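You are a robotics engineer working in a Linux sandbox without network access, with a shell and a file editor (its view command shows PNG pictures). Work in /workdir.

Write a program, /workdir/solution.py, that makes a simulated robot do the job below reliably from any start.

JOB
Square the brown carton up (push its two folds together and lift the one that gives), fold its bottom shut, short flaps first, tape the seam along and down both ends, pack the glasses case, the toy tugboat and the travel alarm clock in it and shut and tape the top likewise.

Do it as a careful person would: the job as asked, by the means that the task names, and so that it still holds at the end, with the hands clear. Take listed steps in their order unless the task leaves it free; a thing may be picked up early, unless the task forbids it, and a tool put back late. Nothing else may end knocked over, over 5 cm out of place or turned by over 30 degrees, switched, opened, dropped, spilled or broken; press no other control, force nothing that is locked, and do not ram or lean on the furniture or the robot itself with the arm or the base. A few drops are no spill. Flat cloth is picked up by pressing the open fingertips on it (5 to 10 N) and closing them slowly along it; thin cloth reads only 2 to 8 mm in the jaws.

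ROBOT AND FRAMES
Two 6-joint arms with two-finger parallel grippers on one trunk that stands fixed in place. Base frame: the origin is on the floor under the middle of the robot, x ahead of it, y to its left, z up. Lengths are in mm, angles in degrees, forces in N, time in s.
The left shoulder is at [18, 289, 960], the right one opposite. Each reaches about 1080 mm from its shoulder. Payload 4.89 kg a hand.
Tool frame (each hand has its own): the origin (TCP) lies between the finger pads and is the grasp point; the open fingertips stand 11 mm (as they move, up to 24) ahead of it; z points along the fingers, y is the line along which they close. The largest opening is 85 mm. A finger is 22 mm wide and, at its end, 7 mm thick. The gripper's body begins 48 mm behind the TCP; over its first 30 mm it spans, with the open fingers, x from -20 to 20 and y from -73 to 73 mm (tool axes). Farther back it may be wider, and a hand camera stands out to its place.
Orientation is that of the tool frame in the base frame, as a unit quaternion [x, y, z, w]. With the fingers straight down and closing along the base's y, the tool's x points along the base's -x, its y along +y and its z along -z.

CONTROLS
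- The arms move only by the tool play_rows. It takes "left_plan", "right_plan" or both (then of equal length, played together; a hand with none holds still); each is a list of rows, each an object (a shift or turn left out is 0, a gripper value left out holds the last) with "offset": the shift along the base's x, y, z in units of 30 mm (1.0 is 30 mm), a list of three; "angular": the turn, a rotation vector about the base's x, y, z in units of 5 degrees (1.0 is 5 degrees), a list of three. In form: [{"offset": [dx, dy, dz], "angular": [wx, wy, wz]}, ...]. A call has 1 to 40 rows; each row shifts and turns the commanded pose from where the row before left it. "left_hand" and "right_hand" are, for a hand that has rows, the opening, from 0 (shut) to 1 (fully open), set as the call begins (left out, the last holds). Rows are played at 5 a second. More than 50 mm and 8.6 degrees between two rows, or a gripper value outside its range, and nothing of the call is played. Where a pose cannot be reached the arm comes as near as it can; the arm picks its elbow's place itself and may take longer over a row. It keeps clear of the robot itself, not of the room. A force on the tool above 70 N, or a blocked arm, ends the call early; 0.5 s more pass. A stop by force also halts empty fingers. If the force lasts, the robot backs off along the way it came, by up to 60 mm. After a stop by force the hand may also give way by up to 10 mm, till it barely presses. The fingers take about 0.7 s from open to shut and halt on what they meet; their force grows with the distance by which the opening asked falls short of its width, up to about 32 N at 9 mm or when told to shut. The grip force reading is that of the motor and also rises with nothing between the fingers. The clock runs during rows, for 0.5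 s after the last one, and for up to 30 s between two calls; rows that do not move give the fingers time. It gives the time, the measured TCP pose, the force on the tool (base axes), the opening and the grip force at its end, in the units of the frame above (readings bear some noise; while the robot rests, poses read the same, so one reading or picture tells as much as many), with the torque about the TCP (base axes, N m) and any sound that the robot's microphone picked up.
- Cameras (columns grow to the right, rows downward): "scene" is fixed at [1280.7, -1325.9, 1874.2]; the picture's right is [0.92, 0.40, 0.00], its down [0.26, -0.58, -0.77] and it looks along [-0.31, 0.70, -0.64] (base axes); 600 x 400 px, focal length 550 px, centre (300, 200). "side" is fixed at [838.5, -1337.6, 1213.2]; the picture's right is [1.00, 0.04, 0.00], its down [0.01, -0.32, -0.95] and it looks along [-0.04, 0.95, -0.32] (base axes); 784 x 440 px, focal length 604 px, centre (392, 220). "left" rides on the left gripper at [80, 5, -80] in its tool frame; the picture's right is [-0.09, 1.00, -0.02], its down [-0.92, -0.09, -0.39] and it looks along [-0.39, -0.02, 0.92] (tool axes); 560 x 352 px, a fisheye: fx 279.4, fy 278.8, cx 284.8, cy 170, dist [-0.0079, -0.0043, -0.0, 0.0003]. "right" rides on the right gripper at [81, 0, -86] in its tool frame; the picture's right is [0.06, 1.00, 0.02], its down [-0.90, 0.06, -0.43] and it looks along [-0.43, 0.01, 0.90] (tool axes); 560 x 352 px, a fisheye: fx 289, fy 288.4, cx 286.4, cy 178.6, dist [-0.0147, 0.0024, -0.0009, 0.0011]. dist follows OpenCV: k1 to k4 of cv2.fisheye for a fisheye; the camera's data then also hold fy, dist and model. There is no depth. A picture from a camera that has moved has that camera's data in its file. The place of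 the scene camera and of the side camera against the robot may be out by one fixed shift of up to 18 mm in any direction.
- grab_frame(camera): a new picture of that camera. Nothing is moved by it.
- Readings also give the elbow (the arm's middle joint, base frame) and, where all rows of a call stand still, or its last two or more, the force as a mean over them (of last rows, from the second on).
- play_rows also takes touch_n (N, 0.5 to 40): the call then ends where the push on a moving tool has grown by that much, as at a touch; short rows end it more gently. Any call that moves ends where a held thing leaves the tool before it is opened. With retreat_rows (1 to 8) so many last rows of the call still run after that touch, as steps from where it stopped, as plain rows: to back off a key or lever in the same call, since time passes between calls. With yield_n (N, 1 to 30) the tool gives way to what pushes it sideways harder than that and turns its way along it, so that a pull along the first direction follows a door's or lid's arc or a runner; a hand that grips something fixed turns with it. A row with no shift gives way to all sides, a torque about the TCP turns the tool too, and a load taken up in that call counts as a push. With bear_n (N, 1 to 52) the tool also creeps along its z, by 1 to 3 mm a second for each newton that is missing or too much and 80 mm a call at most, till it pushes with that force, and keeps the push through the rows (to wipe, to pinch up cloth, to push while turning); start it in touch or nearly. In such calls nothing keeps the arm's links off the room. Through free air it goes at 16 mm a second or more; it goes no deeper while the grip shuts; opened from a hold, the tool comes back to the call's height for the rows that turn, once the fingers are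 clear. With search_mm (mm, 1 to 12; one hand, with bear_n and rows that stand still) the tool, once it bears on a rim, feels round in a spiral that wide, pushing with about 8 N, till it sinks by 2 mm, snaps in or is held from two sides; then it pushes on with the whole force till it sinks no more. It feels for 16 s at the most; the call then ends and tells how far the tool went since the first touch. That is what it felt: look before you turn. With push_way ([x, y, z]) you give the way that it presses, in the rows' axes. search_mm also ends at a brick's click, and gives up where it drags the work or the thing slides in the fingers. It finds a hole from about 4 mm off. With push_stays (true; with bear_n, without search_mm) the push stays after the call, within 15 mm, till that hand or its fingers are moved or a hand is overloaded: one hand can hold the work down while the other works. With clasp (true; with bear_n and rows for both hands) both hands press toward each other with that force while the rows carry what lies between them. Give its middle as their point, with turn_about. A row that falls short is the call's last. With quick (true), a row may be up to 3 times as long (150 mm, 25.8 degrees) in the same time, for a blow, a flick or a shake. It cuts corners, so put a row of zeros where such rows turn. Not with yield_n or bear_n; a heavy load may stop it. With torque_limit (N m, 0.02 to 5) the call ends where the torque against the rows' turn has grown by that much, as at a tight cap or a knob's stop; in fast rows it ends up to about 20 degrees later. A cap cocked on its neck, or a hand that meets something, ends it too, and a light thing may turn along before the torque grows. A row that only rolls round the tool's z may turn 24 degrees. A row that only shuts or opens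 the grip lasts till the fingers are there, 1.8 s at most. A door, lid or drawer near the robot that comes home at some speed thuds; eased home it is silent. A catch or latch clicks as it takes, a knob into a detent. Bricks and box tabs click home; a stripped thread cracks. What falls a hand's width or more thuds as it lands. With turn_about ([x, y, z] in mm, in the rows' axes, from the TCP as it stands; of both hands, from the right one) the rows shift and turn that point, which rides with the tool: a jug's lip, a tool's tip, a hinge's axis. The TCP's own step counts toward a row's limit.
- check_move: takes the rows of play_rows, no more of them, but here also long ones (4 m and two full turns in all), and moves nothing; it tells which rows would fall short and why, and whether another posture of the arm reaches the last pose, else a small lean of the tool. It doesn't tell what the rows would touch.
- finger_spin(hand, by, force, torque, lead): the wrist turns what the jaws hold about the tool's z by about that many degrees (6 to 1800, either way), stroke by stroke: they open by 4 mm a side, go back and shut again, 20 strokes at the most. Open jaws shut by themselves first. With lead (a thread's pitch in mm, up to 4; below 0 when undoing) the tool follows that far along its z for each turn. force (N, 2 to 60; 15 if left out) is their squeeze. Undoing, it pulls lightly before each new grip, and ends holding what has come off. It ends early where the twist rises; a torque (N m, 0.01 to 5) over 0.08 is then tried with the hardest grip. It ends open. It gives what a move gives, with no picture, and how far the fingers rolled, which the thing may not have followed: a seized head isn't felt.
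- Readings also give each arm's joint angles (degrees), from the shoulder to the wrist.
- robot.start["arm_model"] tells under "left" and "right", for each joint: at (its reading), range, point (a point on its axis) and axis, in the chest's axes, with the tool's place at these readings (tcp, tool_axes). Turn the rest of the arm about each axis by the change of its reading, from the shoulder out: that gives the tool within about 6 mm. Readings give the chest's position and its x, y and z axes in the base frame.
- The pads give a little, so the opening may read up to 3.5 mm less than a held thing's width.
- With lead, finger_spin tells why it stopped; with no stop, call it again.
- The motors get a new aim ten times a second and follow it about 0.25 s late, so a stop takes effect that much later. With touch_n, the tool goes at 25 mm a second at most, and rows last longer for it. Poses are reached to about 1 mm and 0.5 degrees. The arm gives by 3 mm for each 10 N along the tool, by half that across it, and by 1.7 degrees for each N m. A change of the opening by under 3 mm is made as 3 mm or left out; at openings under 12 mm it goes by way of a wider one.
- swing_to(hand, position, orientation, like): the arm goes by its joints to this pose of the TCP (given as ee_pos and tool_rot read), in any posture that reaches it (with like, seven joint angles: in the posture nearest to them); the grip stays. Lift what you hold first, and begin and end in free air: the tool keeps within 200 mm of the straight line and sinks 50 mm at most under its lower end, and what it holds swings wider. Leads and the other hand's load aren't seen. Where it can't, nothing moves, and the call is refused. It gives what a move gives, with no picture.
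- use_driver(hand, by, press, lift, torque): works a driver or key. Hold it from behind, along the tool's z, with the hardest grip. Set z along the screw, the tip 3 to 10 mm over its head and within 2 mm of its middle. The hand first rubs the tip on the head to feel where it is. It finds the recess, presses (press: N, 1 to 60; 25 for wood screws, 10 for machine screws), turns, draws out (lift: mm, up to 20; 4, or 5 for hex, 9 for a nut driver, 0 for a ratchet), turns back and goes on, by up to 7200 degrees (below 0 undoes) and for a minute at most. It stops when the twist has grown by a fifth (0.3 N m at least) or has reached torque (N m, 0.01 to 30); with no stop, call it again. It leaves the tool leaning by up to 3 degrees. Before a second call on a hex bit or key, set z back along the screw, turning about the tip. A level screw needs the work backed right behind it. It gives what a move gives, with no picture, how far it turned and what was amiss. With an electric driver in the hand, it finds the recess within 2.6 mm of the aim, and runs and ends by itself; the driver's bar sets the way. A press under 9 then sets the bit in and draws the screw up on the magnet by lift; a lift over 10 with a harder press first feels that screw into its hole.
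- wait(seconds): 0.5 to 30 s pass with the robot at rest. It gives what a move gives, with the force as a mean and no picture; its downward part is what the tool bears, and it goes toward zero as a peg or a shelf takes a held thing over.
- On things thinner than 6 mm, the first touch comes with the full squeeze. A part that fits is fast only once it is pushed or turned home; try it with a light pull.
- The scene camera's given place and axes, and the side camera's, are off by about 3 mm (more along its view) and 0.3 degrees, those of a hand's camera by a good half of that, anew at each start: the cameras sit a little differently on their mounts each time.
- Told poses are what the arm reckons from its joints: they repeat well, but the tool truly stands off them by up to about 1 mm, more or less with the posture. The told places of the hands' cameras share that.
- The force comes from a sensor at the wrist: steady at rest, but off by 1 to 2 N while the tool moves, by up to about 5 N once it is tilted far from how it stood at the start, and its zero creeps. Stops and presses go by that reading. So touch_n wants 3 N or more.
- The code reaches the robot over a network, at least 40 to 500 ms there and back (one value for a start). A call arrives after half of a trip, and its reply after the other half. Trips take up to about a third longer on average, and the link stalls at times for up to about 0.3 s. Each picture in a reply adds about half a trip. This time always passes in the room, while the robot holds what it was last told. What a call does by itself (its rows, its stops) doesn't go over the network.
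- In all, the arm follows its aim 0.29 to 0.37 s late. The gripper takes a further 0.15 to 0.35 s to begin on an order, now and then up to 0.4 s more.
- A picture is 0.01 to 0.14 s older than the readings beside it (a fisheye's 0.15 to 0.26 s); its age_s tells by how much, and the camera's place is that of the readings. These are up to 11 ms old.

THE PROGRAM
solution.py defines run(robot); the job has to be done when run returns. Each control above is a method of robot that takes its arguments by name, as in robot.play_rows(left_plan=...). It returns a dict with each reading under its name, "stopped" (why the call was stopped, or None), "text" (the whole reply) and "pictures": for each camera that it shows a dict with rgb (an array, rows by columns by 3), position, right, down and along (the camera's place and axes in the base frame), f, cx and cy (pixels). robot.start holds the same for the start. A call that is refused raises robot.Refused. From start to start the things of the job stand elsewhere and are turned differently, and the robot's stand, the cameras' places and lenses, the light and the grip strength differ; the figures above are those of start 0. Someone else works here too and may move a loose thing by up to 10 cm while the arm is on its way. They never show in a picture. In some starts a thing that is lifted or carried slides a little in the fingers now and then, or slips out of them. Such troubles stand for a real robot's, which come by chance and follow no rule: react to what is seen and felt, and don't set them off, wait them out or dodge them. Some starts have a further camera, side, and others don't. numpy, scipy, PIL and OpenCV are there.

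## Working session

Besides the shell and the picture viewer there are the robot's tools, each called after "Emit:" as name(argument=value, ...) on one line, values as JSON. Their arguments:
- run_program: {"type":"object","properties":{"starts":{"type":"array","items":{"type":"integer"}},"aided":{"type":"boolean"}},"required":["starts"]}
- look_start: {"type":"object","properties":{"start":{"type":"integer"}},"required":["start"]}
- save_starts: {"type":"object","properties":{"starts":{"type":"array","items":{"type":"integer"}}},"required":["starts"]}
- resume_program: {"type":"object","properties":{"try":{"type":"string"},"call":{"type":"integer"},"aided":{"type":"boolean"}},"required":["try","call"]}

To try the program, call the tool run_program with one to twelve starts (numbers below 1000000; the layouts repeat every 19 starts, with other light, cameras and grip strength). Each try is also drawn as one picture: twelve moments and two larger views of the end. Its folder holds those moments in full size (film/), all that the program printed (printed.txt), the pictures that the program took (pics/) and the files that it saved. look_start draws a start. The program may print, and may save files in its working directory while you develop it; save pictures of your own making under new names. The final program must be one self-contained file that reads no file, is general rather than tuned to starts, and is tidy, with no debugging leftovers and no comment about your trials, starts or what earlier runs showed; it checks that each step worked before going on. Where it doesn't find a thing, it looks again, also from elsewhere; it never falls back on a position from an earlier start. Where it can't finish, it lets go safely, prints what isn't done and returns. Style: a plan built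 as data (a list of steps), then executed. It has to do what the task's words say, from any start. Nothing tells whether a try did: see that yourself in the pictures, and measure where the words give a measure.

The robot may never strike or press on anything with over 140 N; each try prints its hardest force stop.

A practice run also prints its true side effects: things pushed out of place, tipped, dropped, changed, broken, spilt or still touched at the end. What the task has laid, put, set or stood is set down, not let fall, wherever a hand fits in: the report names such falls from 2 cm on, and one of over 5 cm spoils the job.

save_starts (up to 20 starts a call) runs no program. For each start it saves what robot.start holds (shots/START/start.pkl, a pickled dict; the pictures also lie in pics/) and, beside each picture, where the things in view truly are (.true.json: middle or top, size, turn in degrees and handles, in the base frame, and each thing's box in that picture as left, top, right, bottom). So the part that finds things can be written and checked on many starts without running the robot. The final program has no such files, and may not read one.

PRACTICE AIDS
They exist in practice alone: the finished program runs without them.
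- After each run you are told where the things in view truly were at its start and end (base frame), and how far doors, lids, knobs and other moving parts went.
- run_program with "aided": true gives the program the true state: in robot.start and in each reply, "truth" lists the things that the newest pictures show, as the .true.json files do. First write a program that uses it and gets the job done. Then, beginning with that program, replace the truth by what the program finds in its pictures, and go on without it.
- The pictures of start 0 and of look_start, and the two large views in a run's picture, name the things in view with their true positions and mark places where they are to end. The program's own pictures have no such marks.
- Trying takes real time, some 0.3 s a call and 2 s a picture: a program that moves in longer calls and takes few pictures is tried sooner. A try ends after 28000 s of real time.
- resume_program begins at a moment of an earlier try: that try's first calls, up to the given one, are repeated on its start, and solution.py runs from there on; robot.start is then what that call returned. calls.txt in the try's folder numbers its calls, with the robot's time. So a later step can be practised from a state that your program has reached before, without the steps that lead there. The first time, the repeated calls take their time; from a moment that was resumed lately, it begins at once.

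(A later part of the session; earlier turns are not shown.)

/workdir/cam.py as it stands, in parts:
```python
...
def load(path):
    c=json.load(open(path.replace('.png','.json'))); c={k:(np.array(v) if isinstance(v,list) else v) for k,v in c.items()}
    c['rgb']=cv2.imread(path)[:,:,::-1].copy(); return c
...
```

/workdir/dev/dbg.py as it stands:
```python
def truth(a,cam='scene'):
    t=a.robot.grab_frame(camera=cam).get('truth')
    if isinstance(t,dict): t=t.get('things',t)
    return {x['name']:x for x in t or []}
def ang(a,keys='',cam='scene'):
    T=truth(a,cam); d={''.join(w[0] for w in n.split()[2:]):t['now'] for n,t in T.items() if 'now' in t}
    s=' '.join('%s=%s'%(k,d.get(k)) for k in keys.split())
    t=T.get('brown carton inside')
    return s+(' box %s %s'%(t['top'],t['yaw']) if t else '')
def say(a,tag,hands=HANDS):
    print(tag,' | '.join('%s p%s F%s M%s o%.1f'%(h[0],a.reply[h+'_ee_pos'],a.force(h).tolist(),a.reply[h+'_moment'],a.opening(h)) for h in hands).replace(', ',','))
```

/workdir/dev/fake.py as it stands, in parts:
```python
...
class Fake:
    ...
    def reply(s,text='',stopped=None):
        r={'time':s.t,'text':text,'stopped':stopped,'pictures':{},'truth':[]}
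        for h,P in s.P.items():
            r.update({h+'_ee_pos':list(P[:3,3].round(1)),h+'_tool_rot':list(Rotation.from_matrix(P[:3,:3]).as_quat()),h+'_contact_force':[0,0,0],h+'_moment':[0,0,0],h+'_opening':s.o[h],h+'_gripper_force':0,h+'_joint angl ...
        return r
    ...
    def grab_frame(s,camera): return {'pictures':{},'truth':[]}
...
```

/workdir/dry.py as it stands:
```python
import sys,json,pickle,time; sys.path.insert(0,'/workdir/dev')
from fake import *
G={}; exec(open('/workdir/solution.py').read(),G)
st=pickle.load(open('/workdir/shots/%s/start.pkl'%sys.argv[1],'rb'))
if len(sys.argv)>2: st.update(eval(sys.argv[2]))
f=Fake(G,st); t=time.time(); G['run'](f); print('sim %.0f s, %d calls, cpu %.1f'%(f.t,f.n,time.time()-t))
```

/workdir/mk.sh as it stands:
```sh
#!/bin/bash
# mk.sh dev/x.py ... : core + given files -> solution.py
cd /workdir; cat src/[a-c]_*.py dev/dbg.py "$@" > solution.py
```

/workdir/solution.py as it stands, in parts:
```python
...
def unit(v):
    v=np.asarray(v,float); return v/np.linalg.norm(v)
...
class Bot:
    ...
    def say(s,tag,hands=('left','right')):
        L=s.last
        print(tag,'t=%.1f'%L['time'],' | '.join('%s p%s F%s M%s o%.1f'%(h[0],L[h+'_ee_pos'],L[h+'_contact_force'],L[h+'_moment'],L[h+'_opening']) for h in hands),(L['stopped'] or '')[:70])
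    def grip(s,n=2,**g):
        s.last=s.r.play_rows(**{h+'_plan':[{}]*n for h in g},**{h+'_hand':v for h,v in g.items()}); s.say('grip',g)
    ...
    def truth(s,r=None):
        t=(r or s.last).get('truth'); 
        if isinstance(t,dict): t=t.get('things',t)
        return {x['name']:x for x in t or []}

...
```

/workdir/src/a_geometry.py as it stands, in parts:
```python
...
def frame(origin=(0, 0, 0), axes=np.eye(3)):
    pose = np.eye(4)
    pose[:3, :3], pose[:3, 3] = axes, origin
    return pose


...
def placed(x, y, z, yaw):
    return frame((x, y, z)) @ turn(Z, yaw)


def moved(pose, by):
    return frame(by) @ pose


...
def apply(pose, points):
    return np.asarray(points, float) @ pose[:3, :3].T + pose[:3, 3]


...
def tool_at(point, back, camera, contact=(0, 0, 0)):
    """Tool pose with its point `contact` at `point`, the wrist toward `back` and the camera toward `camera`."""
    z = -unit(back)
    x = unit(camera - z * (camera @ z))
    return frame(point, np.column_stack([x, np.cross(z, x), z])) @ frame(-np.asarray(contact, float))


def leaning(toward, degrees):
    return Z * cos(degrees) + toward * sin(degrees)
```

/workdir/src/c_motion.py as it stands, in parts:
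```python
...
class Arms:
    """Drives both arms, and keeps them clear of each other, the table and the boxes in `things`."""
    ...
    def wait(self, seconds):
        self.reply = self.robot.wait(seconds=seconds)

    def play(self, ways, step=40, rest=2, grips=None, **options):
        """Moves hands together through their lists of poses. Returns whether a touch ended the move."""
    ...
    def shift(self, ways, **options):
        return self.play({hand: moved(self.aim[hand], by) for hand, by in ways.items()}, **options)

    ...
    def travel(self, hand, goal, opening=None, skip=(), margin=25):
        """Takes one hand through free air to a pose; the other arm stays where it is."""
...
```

View /tmp/a.png

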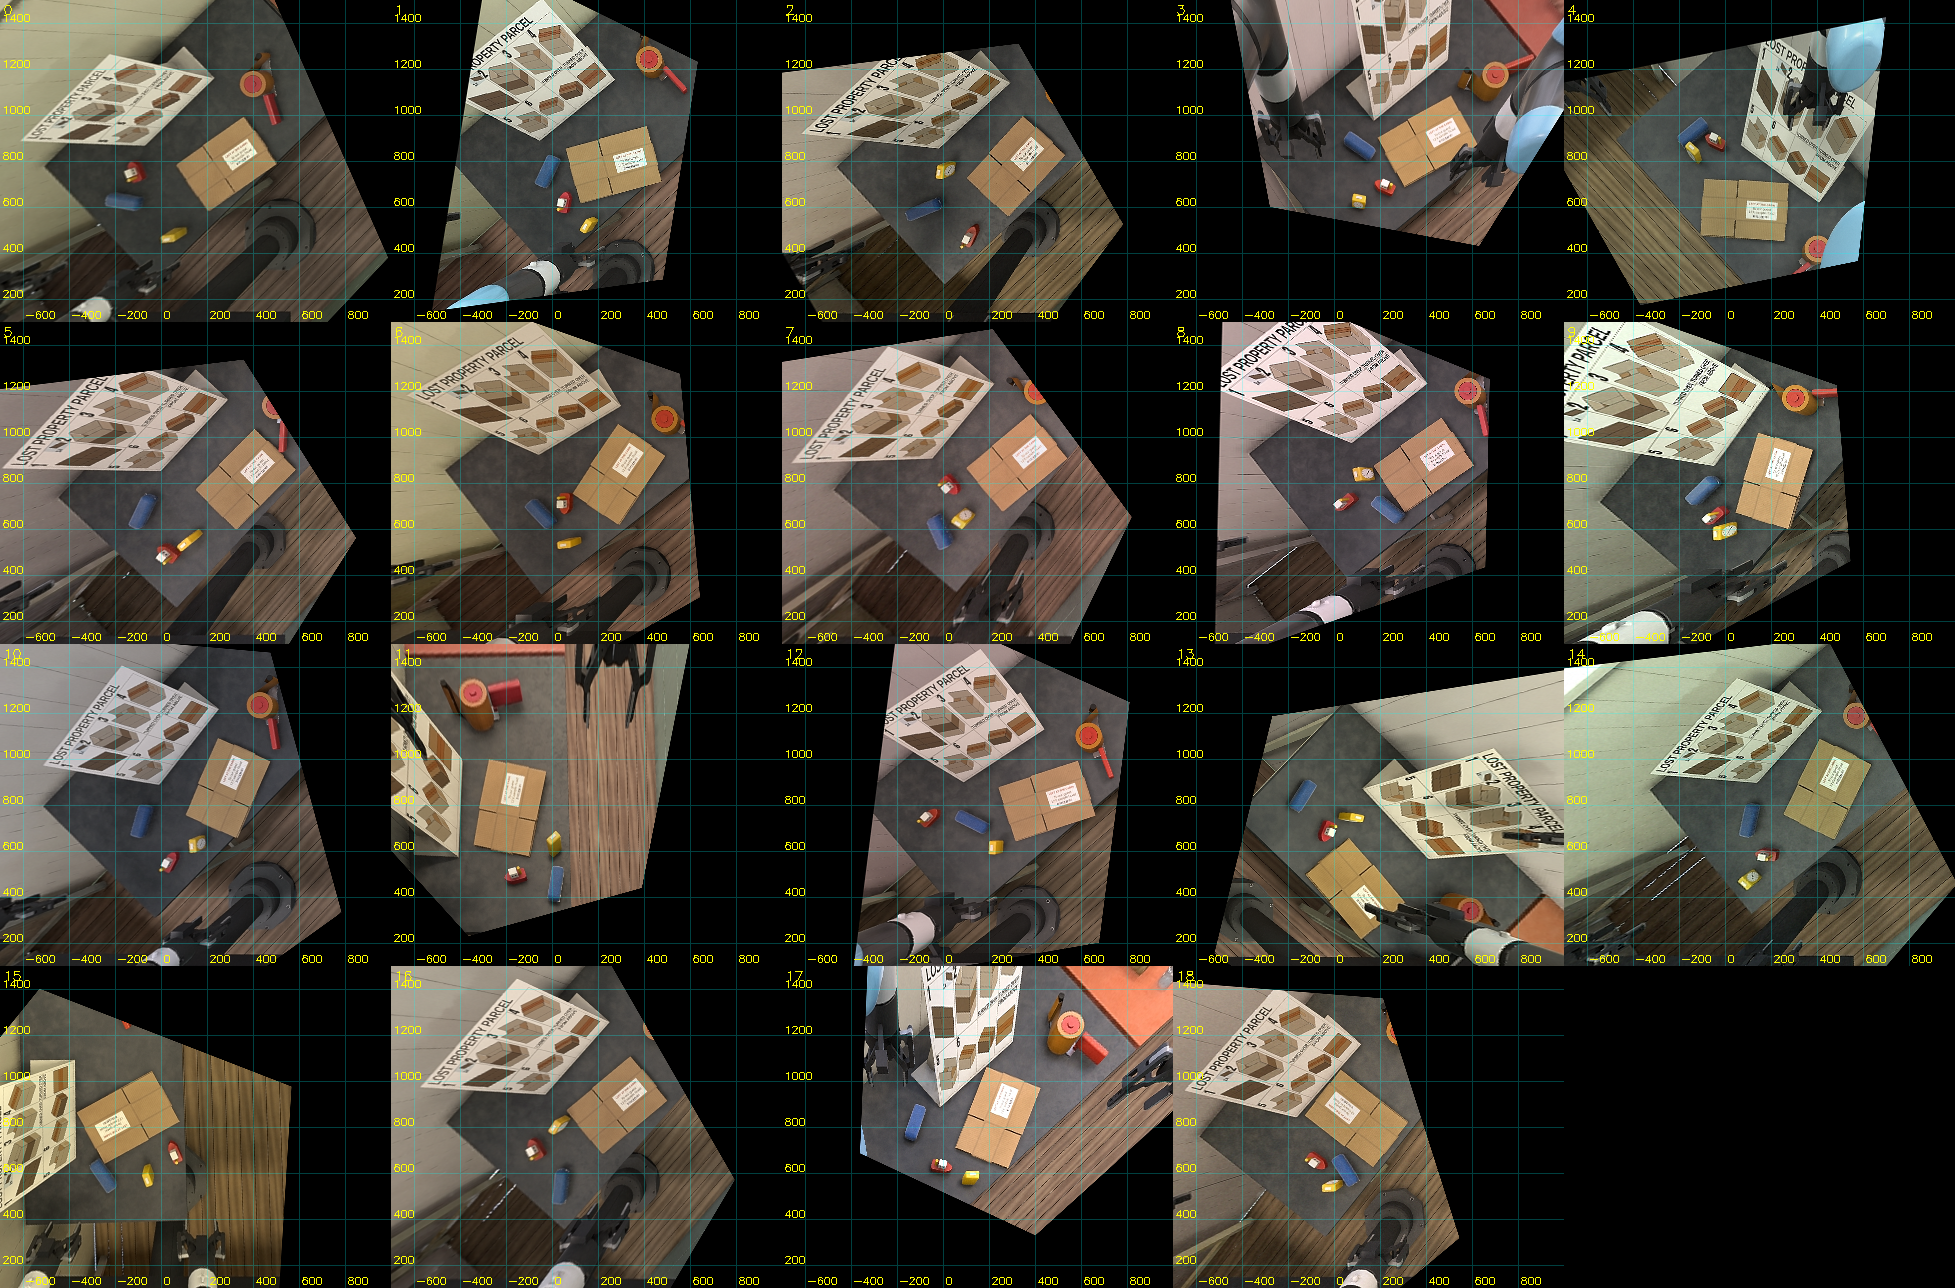

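```bash
cd /workdir && cat > dev/g2.py <<'E'
ROLLER=np.array([141.5,-50.5,0])
def gun_grip(al=45,at=-65,up=3): return tool_at((at,-16,up),leaning(-X,al),X+Z)
def gun_on(B,x,z,th):
    """B: frame at the middle of the seam, x = travel"""
    nose=X*cos(th)-Z*sin(th)
    return B@frame((x,0,z),np.column_stack([nose,np.cross(Y,nose),Y]))@frame(-ROLLER)
GUNB=np.array([[38,10,0,58],[135,-40,0,31],[90,-20,0,33],[-130,-16,0,22]],float)
def load_of(grip): return np.column_stack([apply(inv(grip),GUNB[:,:3]),GUNB[:,3]])
def setup(robot):
    a=Arms(robot); a.table=716
    a.things={'leaflet':(placed(807,-292,848,-126),np.array([210,97,133])),'carton':(placed(575,-9,803,-94),np.array([114,79,87]))}
    return a
B=placed(575,-9,890,86)
E
cat > dev/e12.py <<'E'
def run(robot):
    a=setup(robot); R='right'
    a.shift({'left':-Z*9},step=3)
    G=placed(360,-354,745,-49); hub=apply(G,(38,10,29))
    p=tool_at(hub,leaning(unit([1,0.6,0]),15),-Y,(0,0,24.5))
    a.travel(R,moved(p,Z*25),opening=0); a.wait(0.5); say(a,'over',[R])
    print(a.play({R:moved(p,-Z*15)},step=2,touch_n=4),a.reply['stopped']); say(a,'touch',[R])
    a.shift({R:-Z*2.5},step=2); say(a,'press',[R])
    for k in range(3):
        a.shift({R:np.array([20,8,0.])},step=5); say(a,'drag',[R])
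    a.shift({R:Z*60}); a.travel(R,tool_at((450,-560,1100),Z,-Y))
    t=truth(a).get('red tape gun') or {'centre':[420,-330,745],'yaw':-45}; print(t)
    G=placed(*t['centre'],t['yaw']); grip=gun_grip()
    a.travel(R,moved(G@grip,Z*70),opening=55); a.play({R:G@grip},step=12); say(a,'at',[R])
    a.grip(R,0); say(a,'grip',[R]); a.shift({R:Z*100},step=15); a.wait(0.5); say(a,'lift',[R]); robot.grab_frame(camera=R)
    a.load[R]=load_of(grip)
    a.travel(R,gun_on(B,-160,-45,65)@grip); a.wait(0.5); say(a,'before')
    for cam in('scene','side','right'): print([t for n,t in truth(a,cam).items() if 'tape' in n])
E
./mk.sh dev/g2.py dev/e12.py; tail -3 runs/020_start4/printed.txt | cut -c1-100
python3 - <<'E'
import sys; sys.path.insert(0,'/workdir/dev')
G={}; exec(open('/workdir/solution.py').read(),G); globals().update(G)
u=np.array([cos(-94),sin(-94),0]); P=tool_at((583,52,910),unit(Z-u*0.45),-u); v=np.cross(Z,u); Q=tool_at((625,-235,1000),leaning(v,15),v)
open('/tmp/st.txt','w').write(repr({'left_ee_pos':P[:3,3].tolist(),'left_tool_rot':Rotation.from_matrix(P[:3,:3]).as_quat().tolist(),'right_ee_pos':Q[:3,3].tolist(),'right_tool_rot':Rotation.from_matrix(Q[:3,:3]).as_quat().tolist()}))
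E
python3 dry.py 4 "$(cat /tmp/st.txt)" 2>&1 | tail -4 | cut -c1-200
```

```text
0 [ 0.  -2.4 13.5] lbf=89.0 rbf=88.9 bbf=74.1 fbf=78.2
-2 [ 0.4 -2.6 13.3] lbf=89.1 rbf=89.0 bbf=76.7 fbf=80.4
     bbf=77 btf=1 bw=90 fbf=80 ftf=1 lbf=89 ltf=0 lw=90 rbf=89 rtf=-0 rw=90 [[498.0, -4.0, 840.0], -
[]
[]
[]
sim 48 s, 14 calls, cpu 0.3
```

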